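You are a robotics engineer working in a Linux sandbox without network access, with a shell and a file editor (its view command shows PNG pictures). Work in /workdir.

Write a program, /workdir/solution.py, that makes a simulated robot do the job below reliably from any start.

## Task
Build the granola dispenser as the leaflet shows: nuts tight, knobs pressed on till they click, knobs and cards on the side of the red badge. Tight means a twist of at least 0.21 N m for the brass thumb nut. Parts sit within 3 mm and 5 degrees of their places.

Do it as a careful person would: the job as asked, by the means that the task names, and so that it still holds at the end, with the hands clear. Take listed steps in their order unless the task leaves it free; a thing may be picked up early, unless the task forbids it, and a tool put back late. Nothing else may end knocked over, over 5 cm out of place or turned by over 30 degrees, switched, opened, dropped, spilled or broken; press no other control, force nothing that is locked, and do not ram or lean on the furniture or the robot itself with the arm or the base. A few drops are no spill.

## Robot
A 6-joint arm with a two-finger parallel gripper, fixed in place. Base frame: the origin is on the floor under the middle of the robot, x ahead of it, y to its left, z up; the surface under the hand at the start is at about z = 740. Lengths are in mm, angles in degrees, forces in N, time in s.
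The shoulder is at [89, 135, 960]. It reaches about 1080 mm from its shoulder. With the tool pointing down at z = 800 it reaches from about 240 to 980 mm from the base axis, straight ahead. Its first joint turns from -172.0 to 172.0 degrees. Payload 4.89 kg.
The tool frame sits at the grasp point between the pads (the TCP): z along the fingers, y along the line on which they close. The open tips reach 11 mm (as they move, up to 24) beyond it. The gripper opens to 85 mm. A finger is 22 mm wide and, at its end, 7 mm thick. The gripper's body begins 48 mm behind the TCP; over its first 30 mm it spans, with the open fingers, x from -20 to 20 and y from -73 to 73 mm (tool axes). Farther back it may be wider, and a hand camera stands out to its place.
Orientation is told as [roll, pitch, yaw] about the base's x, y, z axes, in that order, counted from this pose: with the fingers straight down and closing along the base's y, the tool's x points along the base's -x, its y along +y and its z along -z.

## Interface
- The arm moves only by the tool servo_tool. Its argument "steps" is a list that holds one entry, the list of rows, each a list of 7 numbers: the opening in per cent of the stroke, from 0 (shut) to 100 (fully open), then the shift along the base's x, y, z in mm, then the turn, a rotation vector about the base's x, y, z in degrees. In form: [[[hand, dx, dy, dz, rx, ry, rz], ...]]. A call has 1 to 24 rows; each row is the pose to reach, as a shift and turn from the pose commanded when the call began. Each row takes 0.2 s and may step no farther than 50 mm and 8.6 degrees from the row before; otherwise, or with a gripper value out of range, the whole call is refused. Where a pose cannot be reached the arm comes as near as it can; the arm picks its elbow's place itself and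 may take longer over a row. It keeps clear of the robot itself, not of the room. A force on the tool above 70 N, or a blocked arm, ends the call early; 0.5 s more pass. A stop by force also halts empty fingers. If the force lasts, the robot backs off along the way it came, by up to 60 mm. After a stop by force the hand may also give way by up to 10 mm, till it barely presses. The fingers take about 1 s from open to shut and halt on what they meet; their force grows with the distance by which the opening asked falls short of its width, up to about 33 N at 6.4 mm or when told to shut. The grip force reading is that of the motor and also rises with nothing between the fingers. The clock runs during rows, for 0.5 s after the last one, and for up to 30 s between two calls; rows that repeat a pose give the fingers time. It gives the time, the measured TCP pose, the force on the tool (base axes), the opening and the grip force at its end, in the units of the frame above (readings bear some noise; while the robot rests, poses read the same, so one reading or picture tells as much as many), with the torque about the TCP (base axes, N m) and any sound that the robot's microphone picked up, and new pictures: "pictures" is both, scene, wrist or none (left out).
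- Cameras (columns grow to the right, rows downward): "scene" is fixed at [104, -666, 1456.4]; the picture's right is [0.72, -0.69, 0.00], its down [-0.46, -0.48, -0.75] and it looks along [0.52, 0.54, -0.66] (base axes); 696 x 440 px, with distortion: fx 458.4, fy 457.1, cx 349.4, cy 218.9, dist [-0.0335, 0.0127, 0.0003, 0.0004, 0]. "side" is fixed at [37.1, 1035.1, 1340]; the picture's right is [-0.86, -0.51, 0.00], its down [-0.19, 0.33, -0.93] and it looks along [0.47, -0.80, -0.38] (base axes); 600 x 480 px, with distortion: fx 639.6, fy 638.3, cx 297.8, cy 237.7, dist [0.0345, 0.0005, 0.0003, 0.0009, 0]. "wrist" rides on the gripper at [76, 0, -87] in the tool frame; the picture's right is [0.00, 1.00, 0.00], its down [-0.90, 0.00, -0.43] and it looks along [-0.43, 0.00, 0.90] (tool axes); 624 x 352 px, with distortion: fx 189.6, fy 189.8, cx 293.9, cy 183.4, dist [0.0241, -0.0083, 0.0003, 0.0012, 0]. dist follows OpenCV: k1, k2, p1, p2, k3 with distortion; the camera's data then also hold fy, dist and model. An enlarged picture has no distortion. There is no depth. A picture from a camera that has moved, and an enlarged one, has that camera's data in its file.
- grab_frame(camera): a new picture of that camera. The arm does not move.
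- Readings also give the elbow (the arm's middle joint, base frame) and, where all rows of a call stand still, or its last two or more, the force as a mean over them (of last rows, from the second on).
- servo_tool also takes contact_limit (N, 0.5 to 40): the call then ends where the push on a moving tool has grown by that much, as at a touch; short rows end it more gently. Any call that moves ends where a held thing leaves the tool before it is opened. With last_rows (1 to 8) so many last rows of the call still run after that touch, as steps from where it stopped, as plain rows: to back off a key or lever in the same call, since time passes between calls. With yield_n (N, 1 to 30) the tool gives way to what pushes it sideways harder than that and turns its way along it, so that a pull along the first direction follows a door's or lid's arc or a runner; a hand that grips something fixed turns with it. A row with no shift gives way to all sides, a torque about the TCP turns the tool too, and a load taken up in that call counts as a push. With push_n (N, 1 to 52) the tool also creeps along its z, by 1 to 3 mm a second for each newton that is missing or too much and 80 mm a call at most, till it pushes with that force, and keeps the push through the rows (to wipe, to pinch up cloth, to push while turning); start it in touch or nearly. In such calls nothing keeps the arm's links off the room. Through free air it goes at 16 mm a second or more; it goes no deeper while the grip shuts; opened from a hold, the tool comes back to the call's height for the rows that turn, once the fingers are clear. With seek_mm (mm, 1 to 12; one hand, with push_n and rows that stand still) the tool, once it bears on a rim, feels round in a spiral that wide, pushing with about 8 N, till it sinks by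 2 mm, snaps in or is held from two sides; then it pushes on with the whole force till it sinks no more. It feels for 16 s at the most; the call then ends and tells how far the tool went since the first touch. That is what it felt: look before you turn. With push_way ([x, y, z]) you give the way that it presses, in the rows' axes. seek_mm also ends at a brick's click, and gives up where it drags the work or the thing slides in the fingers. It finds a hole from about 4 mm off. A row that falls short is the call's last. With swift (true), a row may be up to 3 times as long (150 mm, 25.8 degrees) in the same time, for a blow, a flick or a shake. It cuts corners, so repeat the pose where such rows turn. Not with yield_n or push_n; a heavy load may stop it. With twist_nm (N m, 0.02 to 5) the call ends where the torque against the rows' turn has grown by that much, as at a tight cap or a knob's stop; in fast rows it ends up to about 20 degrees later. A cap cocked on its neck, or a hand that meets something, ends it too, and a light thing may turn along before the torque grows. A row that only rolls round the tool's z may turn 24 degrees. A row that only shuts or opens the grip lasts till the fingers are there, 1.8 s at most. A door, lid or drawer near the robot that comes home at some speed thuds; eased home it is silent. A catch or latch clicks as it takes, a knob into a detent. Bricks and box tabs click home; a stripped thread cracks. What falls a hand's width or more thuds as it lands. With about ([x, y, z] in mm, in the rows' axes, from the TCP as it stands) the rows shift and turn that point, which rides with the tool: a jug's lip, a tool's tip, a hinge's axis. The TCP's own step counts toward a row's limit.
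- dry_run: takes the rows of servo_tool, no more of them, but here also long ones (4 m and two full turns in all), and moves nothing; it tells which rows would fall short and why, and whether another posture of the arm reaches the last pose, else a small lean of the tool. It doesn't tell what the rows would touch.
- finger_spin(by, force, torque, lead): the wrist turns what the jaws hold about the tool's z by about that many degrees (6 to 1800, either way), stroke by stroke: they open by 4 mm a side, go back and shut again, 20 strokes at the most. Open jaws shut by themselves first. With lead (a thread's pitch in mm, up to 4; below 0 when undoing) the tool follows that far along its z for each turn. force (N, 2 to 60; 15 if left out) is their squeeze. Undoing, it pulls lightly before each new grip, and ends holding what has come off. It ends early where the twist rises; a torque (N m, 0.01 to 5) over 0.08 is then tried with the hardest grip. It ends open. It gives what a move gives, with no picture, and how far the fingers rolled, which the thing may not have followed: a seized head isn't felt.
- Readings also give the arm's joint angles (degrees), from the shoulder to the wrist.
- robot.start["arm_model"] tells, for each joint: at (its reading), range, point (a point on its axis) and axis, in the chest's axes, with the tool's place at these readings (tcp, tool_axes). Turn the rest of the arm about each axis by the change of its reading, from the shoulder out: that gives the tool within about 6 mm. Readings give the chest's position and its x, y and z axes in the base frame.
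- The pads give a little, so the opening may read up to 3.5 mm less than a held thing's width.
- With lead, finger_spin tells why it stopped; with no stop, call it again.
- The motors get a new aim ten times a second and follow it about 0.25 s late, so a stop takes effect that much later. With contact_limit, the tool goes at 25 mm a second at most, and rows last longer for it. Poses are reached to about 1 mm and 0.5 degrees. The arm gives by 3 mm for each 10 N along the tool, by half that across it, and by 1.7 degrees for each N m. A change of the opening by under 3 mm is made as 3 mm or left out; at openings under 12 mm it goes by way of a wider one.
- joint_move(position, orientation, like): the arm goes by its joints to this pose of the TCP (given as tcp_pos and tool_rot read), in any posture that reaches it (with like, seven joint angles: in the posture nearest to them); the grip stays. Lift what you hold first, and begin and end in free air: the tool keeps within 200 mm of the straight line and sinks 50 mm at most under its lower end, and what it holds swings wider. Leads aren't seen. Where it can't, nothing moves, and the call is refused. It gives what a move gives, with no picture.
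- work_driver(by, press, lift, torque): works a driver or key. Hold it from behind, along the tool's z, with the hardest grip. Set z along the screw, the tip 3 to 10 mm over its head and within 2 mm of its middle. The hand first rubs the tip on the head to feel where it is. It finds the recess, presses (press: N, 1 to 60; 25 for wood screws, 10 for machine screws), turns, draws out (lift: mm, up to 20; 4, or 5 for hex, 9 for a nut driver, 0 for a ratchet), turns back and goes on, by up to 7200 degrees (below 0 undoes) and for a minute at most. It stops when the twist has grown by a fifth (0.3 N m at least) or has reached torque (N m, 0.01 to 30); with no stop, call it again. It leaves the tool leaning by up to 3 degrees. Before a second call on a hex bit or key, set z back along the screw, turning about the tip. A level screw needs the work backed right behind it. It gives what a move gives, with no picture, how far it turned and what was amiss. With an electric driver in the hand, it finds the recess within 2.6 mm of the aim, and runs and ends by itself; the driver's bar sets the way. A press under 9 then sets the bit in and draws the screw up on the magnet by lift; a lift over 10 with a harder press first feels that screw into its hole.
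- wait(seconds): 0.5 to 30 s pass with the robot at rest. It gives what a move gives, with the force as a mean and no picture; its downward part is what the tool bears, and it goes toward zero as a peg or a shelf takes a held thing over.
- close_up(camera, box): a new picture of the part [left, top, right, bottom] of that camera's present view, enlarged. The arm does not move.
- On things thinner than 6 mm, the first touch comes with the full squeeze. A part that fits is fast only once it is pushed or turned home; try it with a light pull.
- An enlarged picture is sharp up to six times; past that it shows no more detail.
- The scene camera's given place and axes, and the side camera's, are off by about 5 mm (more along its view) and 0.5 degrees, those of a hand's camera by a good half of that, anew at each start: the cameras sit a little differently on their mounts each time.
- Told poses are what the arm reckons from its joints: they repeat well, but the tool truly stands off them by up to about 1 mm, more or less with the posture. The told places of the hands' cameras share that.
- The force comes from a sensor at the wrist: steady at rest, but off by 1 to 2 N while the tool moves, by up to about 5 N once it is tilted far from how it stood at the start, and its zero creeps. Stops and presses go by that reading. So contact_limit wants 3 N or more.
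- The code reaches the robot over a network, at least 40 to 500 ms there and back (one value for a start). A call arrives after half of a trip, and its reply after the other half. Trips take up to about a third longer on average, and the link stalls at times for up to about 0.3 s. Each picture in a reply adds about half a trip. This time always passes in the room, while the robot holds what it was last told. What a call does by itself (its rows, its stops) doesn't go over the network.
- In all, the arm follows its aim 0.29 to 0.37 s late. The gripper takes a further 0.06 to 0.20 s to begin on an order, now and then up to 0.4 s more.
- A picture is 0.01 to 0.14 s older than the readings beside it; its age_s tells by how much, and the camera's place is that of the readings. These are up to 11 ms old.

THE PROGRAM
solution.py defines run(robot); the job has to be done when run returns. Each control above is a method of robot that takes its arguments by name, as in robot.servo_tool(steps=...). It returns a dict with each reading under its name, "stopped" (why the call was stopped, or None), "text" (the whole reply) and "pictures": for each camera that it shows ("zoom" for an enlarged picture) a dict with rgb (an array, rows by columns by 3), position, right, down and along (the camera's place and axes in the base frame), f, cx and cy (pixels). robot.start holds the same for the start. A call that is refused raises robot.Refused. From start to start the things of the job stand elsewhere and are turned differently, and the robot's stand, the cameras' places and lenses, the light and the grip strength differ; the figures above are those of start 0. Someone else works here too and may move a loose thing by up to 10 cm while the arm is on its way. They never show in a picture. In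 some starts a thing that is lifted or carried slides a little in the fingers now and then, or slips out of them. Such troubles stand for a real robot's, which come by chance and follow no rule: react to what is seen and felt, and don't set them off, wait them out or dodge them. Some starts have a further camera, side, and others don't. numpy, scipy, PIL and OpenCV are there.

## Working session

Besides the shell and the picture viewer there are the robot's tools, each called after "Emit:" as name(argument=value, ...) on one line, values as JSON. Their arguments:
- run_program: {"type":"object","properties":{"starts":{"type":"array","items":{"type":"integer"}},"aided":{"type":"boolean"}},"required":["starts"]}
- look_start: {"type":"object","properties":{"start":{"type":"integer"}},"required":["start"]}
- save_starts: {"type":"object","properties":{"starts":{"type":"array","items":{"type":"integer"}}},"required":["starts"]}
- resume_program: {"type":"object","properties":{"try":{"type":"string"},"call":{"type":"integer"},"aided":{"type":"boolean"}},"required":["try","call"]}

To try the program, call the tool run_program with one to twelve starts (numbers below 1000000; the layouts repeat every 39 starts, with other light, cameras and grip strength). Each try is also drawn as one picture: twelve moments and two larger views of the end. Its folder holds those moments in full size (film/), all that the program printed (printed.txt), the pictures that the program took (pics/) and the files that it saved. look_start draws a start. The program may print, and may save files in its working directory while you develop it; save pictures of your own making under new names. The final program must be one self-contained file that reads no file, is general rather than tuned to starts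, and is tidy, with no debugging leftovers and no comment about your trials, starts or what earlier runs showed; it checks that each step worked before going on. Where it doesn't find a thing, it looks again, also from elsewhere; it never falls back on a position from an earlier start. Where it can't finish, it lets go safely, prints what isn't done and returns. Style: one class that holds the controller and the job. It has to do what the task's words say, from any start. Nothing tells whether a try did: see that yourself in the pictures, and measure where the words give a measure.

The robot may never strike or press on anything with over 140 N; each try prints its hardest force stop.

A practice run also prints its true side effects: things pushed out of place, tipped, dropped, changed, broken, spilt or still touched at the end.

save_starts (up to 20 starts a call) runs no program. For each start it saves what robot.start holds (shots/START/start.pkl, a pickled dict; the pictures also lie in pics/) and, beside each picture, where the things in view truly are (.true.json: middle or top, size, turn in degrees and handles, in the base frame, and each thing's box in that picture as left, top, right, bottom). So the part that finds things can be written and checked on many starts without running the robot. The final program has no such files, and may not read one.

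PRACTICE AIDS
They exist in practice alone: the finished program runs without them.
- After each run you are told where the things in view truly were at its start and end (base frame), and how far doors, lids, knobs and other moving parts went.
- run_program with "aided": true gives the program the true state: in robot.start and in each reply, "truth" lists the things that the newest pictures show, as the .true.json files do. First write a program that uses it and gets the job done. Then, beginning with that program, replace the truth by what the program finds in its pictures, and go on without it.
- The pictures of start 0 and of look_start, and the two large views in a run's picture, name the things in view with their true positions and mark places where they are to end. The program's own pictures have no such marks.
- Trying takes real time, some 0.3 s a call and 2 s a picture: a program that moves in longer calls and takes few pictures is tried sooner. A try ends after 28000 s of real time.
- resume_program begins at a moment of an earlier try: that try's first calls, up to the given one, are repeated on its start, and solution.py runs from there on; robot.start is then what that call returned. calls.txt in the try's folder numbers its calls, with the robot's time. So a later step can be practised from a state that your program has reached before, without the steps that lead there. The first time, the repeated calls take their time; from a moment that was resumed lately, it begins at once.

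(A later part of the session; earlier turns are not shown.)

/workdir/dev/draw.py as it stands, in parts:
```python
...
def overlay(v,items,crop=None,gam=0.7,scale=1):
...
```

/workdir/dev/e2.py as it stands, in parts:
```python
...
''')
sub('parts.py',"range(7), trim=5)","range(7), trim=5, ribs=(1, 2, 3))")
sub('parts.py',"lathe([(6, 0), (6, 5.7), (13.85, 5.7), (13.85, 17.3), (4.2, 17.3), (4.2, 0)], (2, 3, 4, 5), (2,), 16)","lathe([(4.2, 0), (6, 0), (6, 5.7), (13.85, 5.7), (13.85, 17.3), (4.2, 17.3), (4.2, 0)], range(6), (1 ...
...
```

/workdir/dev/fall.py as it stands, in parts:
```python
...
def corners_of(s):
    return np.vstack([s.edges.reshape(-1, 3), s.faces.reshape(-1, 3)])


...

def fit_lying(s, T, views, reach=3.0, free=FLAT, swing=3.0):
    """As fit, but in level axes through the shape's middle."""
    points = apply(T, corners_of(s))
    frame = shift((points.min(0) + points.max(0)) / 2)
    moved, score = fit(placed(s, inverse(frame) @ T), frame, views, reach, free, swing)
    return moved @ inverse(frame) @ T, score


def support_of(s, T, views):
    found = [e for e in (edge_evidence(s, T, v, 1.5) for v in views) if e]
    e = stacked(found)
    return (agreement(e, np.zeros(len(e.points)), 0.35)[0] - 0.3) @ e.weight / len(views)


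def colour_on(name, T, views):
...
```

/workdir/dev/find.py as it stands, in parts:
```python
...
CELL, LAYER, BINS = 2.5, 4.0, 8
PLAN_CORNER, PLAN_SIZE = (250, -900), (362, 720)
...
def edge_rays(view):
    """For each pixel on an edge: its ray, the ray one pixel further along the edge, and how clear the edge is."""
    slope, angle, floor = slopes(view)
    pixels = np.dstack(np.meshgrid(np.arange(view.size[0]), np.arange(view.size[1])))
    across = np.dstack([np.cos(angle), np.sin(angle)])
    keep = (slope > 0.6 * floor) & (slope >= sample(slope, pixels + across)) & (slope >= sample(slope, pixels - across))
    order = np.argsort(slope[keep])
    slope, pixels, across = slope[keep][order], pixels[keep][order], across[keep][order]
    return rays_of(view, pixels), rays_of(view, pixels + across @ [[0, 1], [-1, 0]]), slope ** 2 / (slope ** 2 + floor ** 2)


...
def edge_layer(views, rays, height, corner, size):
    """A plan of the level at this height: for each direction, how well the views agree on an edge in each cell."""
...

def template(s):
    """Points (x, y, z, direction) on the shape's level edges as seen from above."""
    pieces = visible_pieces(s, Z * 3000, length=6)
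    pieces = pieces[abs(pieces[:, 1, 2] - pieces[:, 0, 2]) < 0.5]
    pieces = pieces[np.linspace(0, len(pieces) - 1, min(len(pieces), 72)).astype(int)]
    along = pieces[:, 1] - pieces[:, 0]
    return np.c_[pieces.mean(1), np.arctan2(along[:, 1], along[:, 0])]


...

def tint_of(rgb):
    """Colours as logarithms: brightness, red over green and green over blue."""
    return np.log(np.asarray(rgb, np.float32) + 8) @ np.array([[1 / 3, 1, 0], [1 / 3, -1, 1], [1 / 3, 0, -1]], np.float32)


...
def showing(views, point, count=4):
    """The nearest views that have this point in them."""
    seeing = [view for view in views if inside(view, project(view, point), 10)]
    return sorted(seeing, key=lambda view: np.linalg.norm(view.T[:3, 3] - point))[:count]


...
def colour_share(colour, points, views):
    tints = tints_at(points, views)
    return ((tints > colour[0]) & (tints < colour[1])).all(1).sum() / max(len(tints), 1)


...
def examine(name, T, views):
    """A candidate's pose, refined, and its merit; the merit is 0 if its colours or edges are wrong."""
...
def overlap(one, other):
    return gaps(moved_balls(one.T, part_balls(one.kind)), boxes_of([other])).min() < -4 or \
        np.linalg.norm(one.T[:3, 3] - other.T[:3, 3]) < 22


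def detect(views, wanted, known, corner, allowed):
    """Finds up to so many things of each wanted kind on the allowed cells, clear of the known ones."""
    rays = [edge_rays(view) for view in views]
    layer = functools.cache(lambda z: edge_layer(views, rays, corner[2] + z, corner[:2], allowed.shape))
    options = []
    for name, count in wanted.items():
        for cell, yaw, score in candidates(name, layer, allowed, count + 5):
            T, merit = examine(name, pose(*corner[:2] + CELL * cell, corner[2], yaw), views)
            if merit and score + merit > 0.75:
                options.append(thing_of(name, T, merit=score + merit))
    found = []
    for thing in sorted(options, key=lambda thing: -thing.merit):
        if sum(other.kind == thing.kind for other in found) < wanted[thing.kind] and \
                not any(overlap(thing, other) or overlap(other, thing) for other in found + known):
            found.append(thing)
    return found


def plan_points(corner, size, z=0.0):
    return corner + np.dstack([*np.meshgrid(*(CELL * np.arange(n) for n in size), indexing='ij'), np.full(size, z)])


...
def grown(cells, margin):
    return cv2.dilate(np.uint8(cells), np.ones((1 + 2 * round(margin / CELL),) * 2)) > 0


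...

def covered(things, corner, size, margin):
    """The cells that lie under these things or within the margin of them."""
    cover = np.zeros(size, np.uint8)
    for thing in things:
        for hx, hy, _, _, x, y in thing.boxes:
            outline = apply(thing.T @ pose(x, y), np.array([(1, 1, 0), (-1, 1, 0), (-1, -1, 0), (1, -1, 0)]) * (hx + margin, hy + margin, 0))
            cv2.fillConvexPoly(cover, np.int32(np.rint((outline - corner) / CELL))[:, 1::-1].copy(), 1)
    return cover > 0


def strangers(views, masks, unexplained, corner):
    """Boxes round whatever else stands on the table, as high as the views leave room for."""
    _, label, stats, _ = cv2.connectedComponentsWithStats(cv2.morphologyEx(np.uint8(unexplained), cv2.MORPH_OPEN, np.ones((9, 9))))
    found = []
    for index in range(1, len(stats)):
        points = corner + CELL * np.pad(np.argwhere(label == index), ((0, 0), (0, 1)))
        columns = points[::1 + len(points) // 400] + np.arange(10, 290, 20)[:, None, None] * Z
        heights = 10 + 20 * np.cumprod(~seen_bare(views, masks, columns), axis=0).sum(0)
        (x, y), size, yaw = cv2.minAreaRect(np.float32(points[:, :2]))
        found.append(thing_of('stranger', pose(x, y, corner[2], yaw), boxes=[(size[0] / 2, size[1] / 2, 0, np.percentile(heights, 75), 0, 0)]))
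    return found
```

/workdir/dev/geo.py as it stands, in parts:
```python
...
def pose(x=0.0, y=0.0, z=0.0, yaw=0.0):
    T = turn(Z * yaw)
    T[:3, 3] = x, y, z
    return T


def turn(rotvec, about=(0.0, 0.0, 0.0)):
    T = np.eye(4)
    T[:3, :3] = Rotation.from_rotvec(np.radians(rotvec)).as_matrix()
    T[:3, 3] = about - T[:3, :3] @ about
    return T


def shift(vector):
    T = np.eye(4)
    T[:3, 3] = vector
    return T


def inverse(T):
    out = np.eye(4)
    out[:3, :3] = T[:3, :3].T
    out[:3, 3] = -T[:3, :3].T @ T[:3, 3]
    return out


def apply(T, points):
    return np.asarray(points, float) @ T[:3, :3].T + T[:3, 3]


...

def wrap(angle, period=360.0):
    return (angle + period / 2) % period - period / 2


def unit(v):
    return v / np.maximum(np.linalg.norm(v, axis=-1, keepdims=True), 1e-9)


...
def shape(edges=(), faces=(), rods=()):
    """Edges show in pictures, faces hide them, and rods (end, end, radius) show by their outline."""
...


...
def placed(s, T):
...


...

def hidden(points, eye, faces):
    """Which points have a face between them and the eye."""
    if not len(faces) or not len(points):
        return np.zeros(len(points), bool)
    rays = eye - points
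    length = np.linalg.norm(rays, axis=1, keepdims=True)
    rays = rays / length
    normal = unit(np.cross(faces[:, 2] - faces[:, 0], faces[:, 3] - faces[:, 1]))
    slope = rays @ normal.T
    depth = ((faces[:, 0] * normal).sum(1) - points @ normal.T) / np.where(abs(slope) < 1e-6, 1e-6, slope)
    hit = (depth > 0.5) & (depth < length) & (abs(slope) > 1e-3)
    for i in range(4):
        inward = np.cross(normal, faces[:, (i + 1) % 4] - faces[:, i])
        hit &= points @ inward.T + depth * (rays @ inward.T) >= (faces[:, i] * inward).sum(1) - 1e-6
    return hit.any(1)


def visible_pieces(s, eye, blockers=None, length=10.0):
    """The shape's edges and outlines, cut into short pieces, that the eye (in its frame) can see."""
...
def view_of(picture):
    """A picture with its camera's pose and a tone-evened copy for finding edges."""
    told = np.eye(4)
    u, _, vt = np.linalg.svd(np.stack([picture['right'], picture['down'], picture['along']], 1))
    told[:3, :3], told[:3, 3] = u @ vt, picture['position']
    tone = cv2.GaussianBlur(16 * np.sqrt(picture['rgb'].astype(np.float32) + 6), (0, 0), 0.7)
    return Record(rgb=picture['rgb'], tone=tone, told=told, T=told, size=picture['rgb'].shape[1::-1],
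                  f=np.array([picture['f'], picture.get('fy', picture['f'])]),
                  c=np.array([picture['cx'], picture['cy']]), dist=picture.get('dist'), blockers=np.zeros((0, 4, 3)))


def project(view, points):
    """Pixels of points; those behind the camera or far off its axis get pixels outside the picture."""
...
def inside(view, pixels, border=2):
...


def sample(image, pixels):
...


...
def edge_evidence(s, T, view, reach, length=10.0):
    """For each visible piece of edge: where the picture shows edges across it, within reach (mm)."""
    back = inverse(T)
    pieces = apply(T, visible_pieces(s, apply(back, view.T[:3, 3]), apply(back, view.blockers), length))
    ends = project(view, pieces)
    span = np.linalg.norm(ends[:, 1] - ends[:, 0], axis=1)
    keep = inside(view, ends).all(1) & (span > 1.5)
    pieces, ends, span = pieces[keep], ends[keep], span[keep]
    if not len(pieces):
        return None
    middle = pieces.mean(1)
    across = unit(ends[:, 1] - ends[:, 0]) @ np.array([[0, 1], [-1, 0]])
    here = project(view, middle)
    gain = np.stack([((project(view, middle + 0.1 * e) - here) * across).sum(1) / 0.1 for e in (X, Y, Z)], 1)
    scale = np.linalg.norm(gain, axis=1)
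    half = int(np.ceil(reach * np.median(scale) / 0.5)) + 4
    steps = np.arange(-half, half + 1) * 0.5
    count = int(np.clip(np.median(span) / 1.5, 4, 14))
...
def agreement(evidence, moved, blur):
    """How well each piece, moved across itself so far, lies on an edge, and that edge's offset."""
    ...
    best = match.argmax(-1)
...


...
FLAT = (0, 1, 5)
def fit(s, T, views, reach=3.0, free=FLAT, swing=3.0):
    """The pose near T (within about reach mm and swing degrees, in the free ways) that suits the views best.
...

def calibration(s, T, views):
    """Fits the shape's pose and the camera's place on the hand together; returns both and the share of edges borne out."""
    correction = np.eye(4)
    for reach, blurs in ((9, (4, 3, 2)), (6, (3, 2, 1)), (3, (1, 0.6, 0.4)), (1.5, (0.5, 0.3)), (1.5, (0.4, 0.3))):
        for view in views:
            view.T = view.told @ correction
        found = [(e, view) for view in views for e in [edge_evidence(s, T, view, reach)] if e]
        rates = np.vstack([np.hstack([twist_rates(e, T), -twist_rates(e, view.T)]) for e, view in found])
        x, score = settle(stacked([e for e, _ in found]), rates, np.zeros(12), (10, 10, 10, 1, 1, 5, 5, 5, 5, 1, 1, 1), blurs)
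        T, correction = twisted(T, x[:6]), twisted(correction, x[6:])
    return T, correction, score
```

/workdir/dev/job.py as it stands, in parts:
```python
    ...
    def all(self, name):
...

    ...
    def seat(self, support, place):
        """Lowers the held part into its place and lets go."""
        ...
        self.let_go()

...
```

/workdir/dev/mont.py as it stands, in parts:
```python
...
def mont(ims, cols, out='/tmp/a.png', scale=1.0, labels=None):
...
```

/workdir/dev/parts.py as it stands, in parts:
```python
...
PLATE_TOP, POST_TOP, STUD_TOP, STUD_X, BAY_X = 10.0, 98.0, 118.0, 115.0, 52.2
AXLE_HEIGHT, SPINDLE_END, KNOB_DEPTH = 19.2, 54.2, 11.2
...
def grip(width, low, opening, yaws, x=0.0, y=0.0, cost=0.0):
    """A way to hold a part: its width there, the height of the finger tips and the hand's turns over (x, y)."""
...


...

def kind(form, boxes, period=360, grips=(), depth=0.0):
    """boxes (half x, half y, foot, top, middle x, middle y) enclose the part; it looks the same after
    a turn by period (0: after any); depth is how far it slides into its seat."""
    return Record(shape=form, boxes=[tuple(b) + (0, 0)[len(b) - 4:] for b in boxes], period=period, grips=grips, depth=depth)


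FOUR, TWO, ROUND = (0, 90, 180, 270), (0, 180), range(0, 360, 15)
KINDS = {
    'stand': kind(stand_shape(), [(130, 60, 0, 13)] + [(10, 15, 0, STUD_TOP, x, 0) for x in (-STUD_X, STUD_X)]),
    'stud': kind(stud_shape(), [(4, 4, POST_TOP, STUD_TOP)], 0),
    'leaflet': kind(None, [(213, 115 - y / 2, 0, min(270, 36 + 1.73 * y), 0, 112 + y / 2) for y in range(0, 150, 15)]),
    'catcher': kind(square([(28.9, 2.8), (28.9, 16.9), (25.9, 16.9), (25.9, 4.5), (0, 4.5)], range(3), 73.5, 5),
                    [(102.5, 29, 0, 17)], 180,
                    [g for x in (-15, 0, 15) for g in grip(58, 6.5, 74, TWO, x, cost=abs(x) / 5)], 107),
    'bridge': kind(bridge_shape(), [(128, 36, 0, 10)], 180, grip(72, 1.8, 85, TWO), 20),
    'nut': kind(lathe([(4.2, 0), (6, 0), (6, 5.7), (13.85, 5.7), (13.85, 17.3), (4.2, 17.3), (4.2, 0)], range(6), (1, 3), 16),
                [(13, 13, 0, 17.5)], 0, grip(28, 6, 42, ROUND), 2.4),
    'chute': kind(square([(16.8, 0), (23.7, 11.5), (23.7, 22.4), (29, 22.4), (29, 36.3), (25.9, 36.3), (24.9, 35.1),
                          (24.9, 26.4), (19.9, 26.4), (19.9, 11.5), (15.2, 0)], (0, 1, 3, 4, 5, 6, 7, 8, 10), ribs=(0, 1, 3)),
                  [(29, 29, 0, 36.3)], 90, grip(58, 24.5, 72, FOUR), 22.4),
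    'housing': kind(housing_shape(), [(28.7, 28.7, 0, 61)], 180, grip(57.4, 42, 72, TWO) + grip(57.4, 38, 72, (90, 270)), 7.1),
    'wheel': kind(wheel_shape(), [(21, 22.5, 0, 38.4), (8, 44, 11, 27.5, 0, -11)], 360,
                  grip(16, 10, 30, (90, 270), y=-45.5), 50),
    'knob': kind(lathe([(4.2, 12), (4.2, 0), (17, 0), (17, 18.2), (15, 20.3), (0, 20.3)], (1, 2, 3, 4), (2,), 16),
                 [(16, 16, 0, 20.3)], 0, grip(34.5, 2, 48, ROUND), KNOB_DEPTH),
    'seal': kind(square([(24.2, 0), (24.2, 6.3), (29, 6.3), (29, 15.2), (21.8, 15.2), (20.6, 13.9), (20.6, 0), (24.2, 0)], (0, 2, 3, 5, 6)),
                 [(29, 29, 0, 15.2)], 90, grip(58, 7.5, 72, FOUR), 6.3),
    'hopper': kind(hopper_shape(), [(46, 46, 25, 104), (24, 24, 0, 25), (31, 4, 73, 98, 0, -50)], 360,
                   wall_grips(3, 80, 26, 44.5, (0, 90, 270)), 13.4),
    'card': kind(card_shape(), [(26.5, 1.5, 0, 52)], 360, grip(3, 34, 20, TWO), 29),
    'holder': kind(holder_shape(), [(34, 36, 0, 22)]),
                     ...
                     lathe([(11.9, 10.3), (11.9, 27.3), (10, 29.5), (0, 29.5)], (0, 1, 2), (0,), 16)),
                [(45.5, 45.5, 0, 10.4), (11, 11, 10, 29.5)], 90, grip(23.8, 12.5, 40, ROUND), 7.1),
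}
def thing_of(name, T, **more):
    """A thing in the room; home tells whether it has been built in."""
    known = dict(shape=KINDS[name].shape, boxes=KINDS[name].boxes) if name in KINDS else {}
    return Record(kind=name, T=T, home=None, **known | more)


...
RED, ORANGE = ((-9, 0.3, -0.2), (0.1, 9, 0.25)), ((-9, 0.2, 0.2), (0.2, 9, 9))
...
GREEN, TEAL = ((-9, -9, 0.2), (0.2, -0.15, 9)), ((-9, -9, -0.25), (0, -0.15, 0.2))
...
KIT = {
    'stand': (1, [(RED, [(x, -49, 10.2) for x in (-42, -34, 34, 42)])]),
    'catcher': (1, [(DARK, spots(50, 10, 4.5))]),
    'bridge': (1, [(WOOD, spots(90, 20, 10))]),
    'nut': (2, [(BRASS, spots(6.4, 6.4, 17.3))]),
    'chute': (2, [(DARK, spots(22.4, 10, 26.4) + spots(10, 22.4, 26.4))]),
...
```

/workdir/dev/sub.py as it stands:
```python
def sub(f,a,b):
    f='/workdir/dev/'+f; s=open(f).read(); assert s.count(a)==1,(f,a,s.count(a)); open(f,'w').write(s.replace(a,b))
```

View /tmp/a.png

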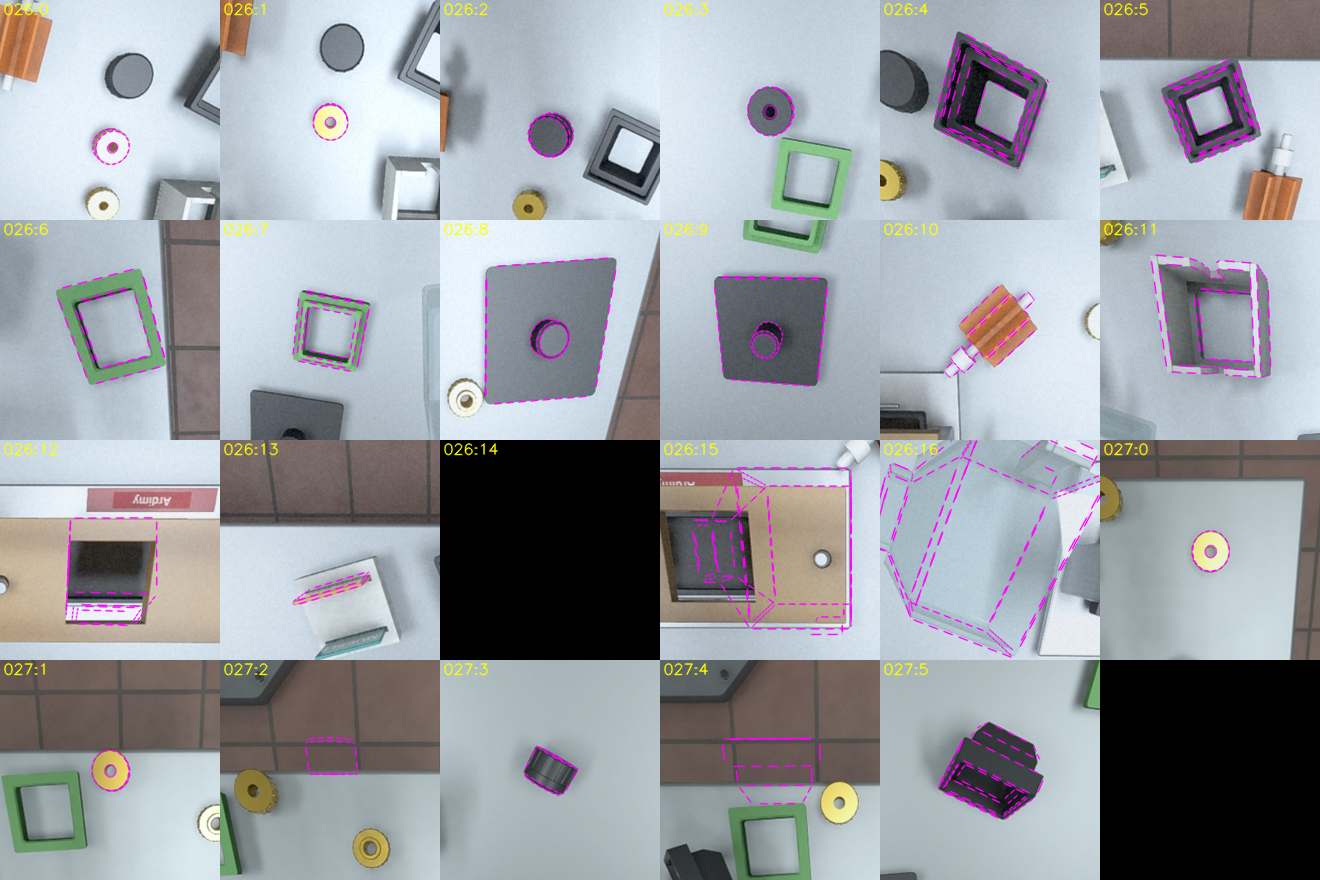

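```bash
cd /workdir/dev; cat > e3.py <<'E'
from sub import sub
# geo
sub('geo.py',"dist=picture.get('dist'), blockers=np.zeros((0, 4, 3)))","dist=picture.get('dist'),\n                  blockers=np.zeros((0, 4, 3)), taken=None)")
sub('geo.py',"""    keep = inside(view, ends).all(1) & (span > 1.5)
""","""    keep = inside(view, ends).all(1) & (span > 1.5)
    if view.taken is not None and len(ends):
        keep &= sample(view.taken, ends.mean(1)) == 0
""")
sub('geo.py',"""def hidden(points, eye, faces):""",'''def corners_of(s, T=np.eye(4)):
    return apply(T, np.vstack([s.edges.reshape(-1, 3), s.faces.reshape(-1, 3)]))


def middle_of(s, T=np.eye(4)):
    corners = corners_of(s, T)
    return (corners.min(0) + corners.max(0)) / 2


def skin_of(s, count=120):
    """Points spread evenly over the shape's faces."""
    areas = np.cumsum(np.linalg.norm(np.cross(s.faces[:, 2] - s.faces[:, 0], s.faces[:, 3] - s.faces[:, 1]), axis=1))
    a, b, c, d = s.faces[np.searchsorted(areas, (np.arange(count) + 0.5) / count * areas[-1])].transpose(1, 0, 2)
    u, v = (0.15 + 0.7 * (np.arange(count)[:, None] * step % 1) for step in (0.618, 0.414))
    return (a + (b - a) * u) * (1 - v) + (d + (c - d) * u) * v


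def hidden(points, eye, faces):''')
sub('geo.py',"""def calibration(s, T, views):""",'''def fit_lying(s, T, views, reach=3.0, free=FLAT, swing=3.0):
    """As fit, but in level axes through the shape's middle."""
    frame = shift(middle_of(s, T))
    moved, score = fit(placed(s, inverse(frame) @ T), frame, views, reach, free, swing)
    return moved @ inverse(frame) @ T, score


def proof(s, T, views):
    """How much of the shape's edge the views bear out in this pose, less a part of what they don't."""
    found = [e for e in (edge_evidence(s, T, view, 1.5) for view in views) if e]
    return sum((agreement(e, np.zeros(len(e.points)), 0.35)[0] - 0.3) @ e.weight for e in found) / len(views)


def calibration(s, T, views):''')
sub('geo.py',"""def wrap(angle""",'''def tilt_of(T):
    return np.degrees(np.arccos(np.clip(T[2, 2], -1, 1)))


def wrap(angle''')
# find
sub('find.py',"""    order = np.argsort(slope[keep])
""","""    if view.taken is not None:
        keep &= view.taken == 0
    order = np.argsort(slope[keep])
""")
s=open('find.py').read()
a=s.index("def template(s):"); b=s.index("def tint_of(rgb):")
s=s[:a]+'''def edge_volume(views, corner, size, height):
    """The plans of all levels up to this height, by direction, level and cell."""
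    rays = [edge_rays(view) for view in views]
    return np.stack([edge_layer(views, rays, corner[2] + z, corner[:2], size) for z in np.arange(0, height + LAYER, LAYER)], 1)


def template(s):
    """Points (x, y, z, direction) on the shape's more or less level edges as seen from above."""
    pieces = visible_pieces(s, Z * 3000, length=6)
    pieces = pieces[abs(unit(pieces[:, 1] - pieces[:, 0])[:, 2]) < 0.55]
    pieces = pieces[np.linspace(0, len(pieces) - 1, min(len(pieces), 72)).astype(int)]
    along = pieces[:, 1] - pieces[:, 0]
    return np.c_[pieces.mean(1), np.arctan2(along[:, 1], along[:, 0])]


def candidates(s, period, volume, corner, allowed, count):
    """The scores and poses, on the allowed levels and cells, at which the plans best show this shape."""
    points, (levels, *size) = template(s), allowed.shape
    radius = np.linalg.norm(points[:, :2], axis=1).max()
    yaws = np.arange(0, period or 1, np.degrees(1.3 * CELL / radius))
    best, which = np.zeros(allowed.shape, np.int16), np.zeros(allowed.shape, np.int16)
    for index, yaw in enumerate(yaws):
        total = np.zeros_like(best)
        steps = np.rint(apply(pose(yaw=yaw), points[:, :3]) / (CELL, CELL, LAYER)).astype(int).tolist()
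        for (i, j, k), direction in zip(steps, np.rint((points[:, 3] + np.radians(yaw)) * BINS / np.pi).astype(int) % BINS):
            total[:, max(0, -i):size[0] - max(0, i), max(0, -j):size[1] - max(0, j)] += \\
                volume[direction, k:k + levels, max(0, i):size[0] + min(0, i), max(0, j):size[1] + min(0, j)]
        which[total > best] = index
        np.maximum(best, total, out=best)
    level, best = (allowed * best).argmax(0), np.float32((allowed * best).max(0) / 100 / len(points))
    peaks = np.argwhere((best == cv2.dilate(best, np.ones((9, 9)))) & (best > 0.15))
    return [(best[i, j], pose(*corner + (CELL * i, CELL * j, LAYER * level[i, j]), yaws[which[level[i, j], i, j]]))
            for i, j in peaks[np.argsort(-best[tuple(peaks.T)])[:count]]]


'''+s[b:]
a=s.index("def detect(views"); b=s.index("def plan_points(")
s=s[:a]+'''def detect(views, wanted, corner, allowed):
    """Finds up to so many standing things of each wanted kind on the allowed cells."""
    volume, options = edge_volume(views, corner, allowed.shape, STUD_TOP), []
    for name, count in wanted.items():
        for score, T in candidates(KINDS[name].shape, KINDS[name].period, volume, corner, allowed[None], count + 5):
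            T, merit = examine(name, T, views)
            if merit and score + merit > 0.75:
                options.append(thing_of(name, T, merit=score + merit))
    found = []
    for thing in sorted(options, key=lambda thing: -thing.merit):
        if sum(other.kind == thing.kind for other in found) < wanted[thing.kind] and \\
                not any(overlap(thing, other) or overlap(other, thing) for other in found):
            found.append(thing)
    return found


def discount(view, known):
    """Tells the view what these things hide, and which of its edges are theirs."""
    view.blockers = np.concatenate([apply(view.hand, view.fingers)] + [apply(t.T, t.shape.faces) for t in known])
    view.taken = np.zeros(view.size[::-1], np.uint8)
    for thing in known:
        ends = project(view, visible_pieces(placed(thing.shape, thing.T), view.T[:3, 3], view.blockers))
        width = 3 * view.f[0] / np.linalg.norm(view.T[:3, 3] - thing.T[:3, 3])
        cv2.polylines(view.taken, list(np.int32(np.rint(ends))), False, 1, int(2 + width))
    return view


def laid(s, tilt, spin=0):
    """The pose of a shape that lies tilted so, with its middle over the origin and its lowest point at height 0."""
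    T = turn(X * tilt) @ pose(yaw=spin)
    return shift(-np.r_[middle_of(s, T)[:2], corners_of(s, T)[:, 2].min()]) @ T


def colour_on(thing, T, views):
    """The share of the thing's colour on what the views show of it in this pose."""
    skin, faces = apply(T, skin_of(thing.shape)), apply(T, thing.shape.faces)
    return np.mean([colour_share(thing.colour, skin[~hidden(skin, view.T[:3, 3], np.concatenate([faces, view.blockers]))], [view])
                    for view in views])


def lying(thing, views, corner, allowed, floor):
    """The poses, standing or fallen, in which the views may show this thing, the likeliest first."""
    form, period, options, found = KINDS[thing.kind].shape, KINDS[thing.kind].period, [], []
    tilts = range(0, 181, 15) if KINDS[thing.kind].pinches else (0,)
    lies = [(laid(form, tilt, spin), 360 if tilt % 180 else period)
            for tilt in tilts for spin in range(0, (tilt % 180 and period) or 1, 90)]
    height = max(corners_of(form, lie)[:, 2].max() for lie, _ in lies) + LAYER * len(allowed)
    volume = edge_volume(views, corner, allowed.shape[1:], height)
    for lie, turns in lies:
        options += [(score + 0.1 * (lie[2, 2] > 0.99), T @ lie)
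                    for score, T in candidates(placed(form, lie), turns, volume, corner, allowed, 4)]
    for _, T in sorted(options, key=lambda option: -option[0]):
        seeing = showing(views, middle_of(form, T))
        if len(found) < 24 and seeing and colour_on(thing, T, seeing) > 0.12:
            T, share = fit_lying(form, fit_lying(form, T, seeing, 4, FLAT, 5)[0], seeing, 3, range(6), 5)
            colour, sunk = colour_on(thing, T, seeing), max(0, floor - 1.5 - corners_of(form, T)[:, 2].min())
            found.append(Record(T=T, share=share, colour=colour, merit=proof(form, T, seeing) * min(1, 2 * colour) / (1 + sunk / 4)))
    return sorted(found, key=lambda option: -option.merit)


'''+s[b:]
a=s.index("def covered(things"); b=s.index("def strangers(")
s=s[:a]+'''def covered(things, corner, size, margin, above=-np.inf):
    """The cells that lie under these things (what of them reaches above that height) or within the margin of them."""
    cover = np.zeros(size, np.uint8)
    for thing in things:
        for hx, hy, foot, top, x, y in thing.boxes:
            box = apply(thing.T, list(itertools.product((x - hx, x + hx), (y - hy, y + hy), (foot, top))))
            if box[:, 2].max() > above:
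                cv2.fillConvexPoly(cover, cv2.convexHull(np.int32(np.rint((box - corner) / CELL))[:, 1::-1].copy()), 1)
    return grown(cover, margin)


'''+s[b:]
open('find.py','w').write(s)
# parts
sub('parts.py','''def kind(form, boxes, period=360, grips=(), depth=0.0):
    """boxes (half x, half y, foot, top, middle x, middle y) enclose the part; it looks the same after
    a turn by period (0: after any); depth is how far it slides into its seat."""
    return Record(shape=form, boxes=[tuple(b) + (0, 0)[len(b) - 4:] for b in boxes], period=period, grips=grips, depth=depth)
''','''def pinch(width, middle, opening, yaws, toward=Z, spread=180):
    """Ways to hold a part round this point however it lies, with the hand within spread degrees of that side."""
    return [Record(width=width, opening=opening, T=pose(*middle, yaw), toward=unit(toward), least=np.cos(np.radians(spread + 1)))
            for yaw in yaws]


def wall_pinches(width, height, opening, out, sides):
    return [way for side in sides for way in pinch(width, apply(pose(yaw=side), (0, out, height)), opening, (side, side + 180), Z, 60)]


def kind(form, boxes, period=360, grips=(), depth=0.0, pinches=()):
    """boxes (half x, half y, foot, top, middle x, middle y) enclose the part; it looks the same after a turn by
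    period (0: after any); depth is how far it slides into its seat. Grips are for building it in, pinches for
    setting it upright or aside."""
    return Record(shape=form, boxes=[tuple(b) + (0, 0)[len(b) - 4:] for b in boxes], period=period, grips=grips,
                  depth=depth, pinches=pinches)
''')
sub('parts.py',"cost=abs(x) / 5)], 107),","cost=abs(x) / 5)], 107,\n                    [p for x in (0, -30, 30) for p in pinch(58, (x, 0, 10), 74, TWO, Z, 45)]),")
sub('parts.py',"grip(72, 1.8, 85, TWO), 20),","grip(72, 1.8, 85, TWO), 20,\n                   [p for x in (0, -30, 30) for p in pinch(72, (x, 0, 5), 85, TWO, Z, 45)]),")
sub('parts.py',"grip(28, 6, 42, ROUND), 2.4),","grip(28, 6, 42, ROUND), 2.4, pinch(28, Z * 11.5, 40, ROUND)),")
sub('parts.py',"grip(58, 24.5, 72, FOUR), 22.4),","grip(58, 24.5, 72, FOUR), 22.4, pinch(58, Z * 29.4, 72, FOUR)),")
sub('parts.py',"grip(57.4, 38, 72, (90, 270)), 7.1),","grip(57.4, 38, 72, (90, 270)), 7.1,\n                    pinch(57.4, Z * 42, 72, FOUR) + pinch(57.4, Z * 24, 72, FOUR)),")
sub('parts.py',"y=-45.5), 50),","y=-45.5), 50, pinch(16, (0, -39, AXLE_HEIGHT), 30, (90, 270), Z - Y, 45)),")
sub('parts.py',"grip(34.5, 2, 48, ROUND), KNOB_DEPTH),","grip(34.5, 2, 48, ROUND), KNOB_DEPTH, pinch(34.5, Z * 9.5, 46, ROUND)),")
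sub('parts.py',"grip(58, 7.5, 72, FOUR), 6.3),","grip(58, 7.5, 72, FOUR), 6.3,\n                 pinch(58, Z * 10.7, 70, FOUR) + wall_pinches(8, 8, 22, 25, FOUR)),")
sub('parts.py',"(0, 90, 270)), 13.4),","(0, 90, 270)), 13.4,\n                   wall_pinches(3, 90, 24, 44.5, (0, 90, 270)) + pinch(39.4, Z * 6, 54, FOUR, -Z, 60)),")
sub('parts.py',"grip(3, 34, 20, TWO), 29),","grip(3, 34, 20, TWO), 29,\n                 pinch(3, Z * 42, 20, TWO, Z, 60) + pinch(52.4, Z * 40, 62, (90, 270))),")
sub('parts.py',"grip(23.8, 12.5, 40, ROUND), 7.1),","grip(23.8, 12.5, 40, ROUND), 7.1,\n                pinch(23.8, Z * 22, 40, ROUND, Z, 30)),")
sub('parts.py','''    """A thing in the room; home tells whether it has been built in."""
    known = dict(shape=KINDS[name].shape, boxes=KINDS[name].boxes) if name in KINDS else {}
    return Record(kind=name, T=T, home=None, **known | more)
''','''    """A thing in the room; home is the step that built it in, and doubtful tells that it has to be looked for."""
    known = dict(shape=KINDS[name].shape, boxes=KINDS[name].boxes) if name in KINDS else {}
    colour = dict(colour=KIT[name][1][0][0]) if name in KIT else {}
    return Record(kind=name, T=T, home=None, doubtful=False, **known | colour | more)
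''')
E
python3 e3.py; cat > t9.py <<'E'
import sys,pickle,glob,time
from find import *; from draw import *; from mont import mont
np.set_printoptions(precision=1,suppress=True)
from multiprocessing import Pool
def one(a):
    run,i=a; d=pickle.load(open(glob.glob('/workdir/runs/%s*/drops.pkl'%run)[0],'rb'))[i]; t0=time.time()
    known=[t for t in d.things if getattr(t,'shape',None)]
    for v in d.views: v.tone=cv2.GaussianBlur(16*np.sqrt(v.rgb.astype(np.float32)+6),(0,0),0.7); discount(v,known)
    c0=np.clip(np.rint((d.slip[:2,3]-250-PLAN_CORNER)/CELL).astype(int),0,None)
    corner=np.array([*(PLAN_CORNER+c0*CELL),d.table]); allowed=grown(d.top,10)[None,c0[0]:c0[0]+200,c0[1]:c0[1]+200]
    th=thing_of(d.kind,d.slip)
    if d.kind=='card': th.colour=ORANGE if i==13 else TEAL
    out=lying(th,d.views,corner,allowed,d.table)
    txt='%s:%d %s %.0fs '%(run,i,d.kind,time.time()-t0)
    seen=[]
    for o in out:
        tilt=tilt_of(o.T); c=middle_of(th.shape,o.T)
        if any(np.linalg.norm(c-p)<4 and abs(tilt-q)<4 for p,q in seen): continue
        seen.append((c,tilt))
        if len(seen)<=2: txt+='| %s t%.0f low%.1f sh%.2f m%.1f c%.2f '%((c-d.slip[:3,3])[:2].round(),tilt,corners_of(th.shape,o.T)[:,2].min()-d.table,o.share,o.merit,o.colour)
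    im=np.zeros((220,220,3),np.uint8)
    if out:
        v=showing(d.views,middle_of(th.shape,out[0].T))[0]; im=overlay(v,[(KINDS[d.kind].shape,out[0].T)],220)
    return txt,im
jobs=[(r,i) for a in sys.argv[1:] for r,idx in [a.split(':')] for i in eval('['+idx+']')]
with Pool(2) as p: R=p.map(one,jobs,1)
for t,_ in R: print(t)
mont([im for _,im in R],6,labels=['%s:%d'%j for j in jobs])
E
OMP_NUM_THREADS=1 python3 t9.py '026:3,7,*range(10,17)' '027:*range(1,6)'
```

```text
multiprocessing.pool.RemoteTraceback: 
"""
Traceback (most recent call last):
  File "/workdir/dev/t9.py", line 13, in one
    out=lying(th,d.views,corner,allowed,d.table)
  File "/workdir/dev/find.py", line 227, in lying
    if len(found) < 24 and seeing and colour_on(thing, T, seeing) > 0.12:
                                      ~~~~~~~~~^^^^^^^^^^^^^^^^^^
  File "/workdir/dev/find.py", line 210, in colour_on
    return np.mean([colour_share(thing.colour, skin[~hidden(skin, view.T[:3, 3], np.concatenate([faces, view.blockers]))], [view])
                    ~~~~~~~~~~~~^^^^^^^^^^^^^^^^^^^^^^^^^^^^^^^^^^^^^^^^^^^^^^^^^^^^^^^^^^^^^^^^^^^^^^^^^^^^^^^^^^^^^^^^^^^^^^^^^^
  File "/workdir/dev/find.py", line 139, in colour_share
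    tints = tints_at(points, views)
  File "/workdir/dev/find.py", line 134, in tints_at
    found.append((tint_of(sample(view.rgb, pixels)) - table)[inside(view, pixels)])
                          ~~~~~~^^^^^^^^^^^^^^^^^^
  File "/workdir/dev/geo.py", line 213, in sample
    grid = np.asarray(pixels, np.float32).reshape(len(pixels), -1, 2)
ValueError: cannot reshape array of size 0 into shape (0,newaxis,2)
"""

The above exception was the direct cause of the following exception:

Traceback (most recent call last):
  File "/workdir/dev/t9.py", line 26, in <module>
    with Pool(2) as p: R=p.map(one,jobs,1)
                         ~~~~~^^^^^^^^^^^^
ValueError: cannot reshape array of size 0 into shape (0,newaxis,2)
```

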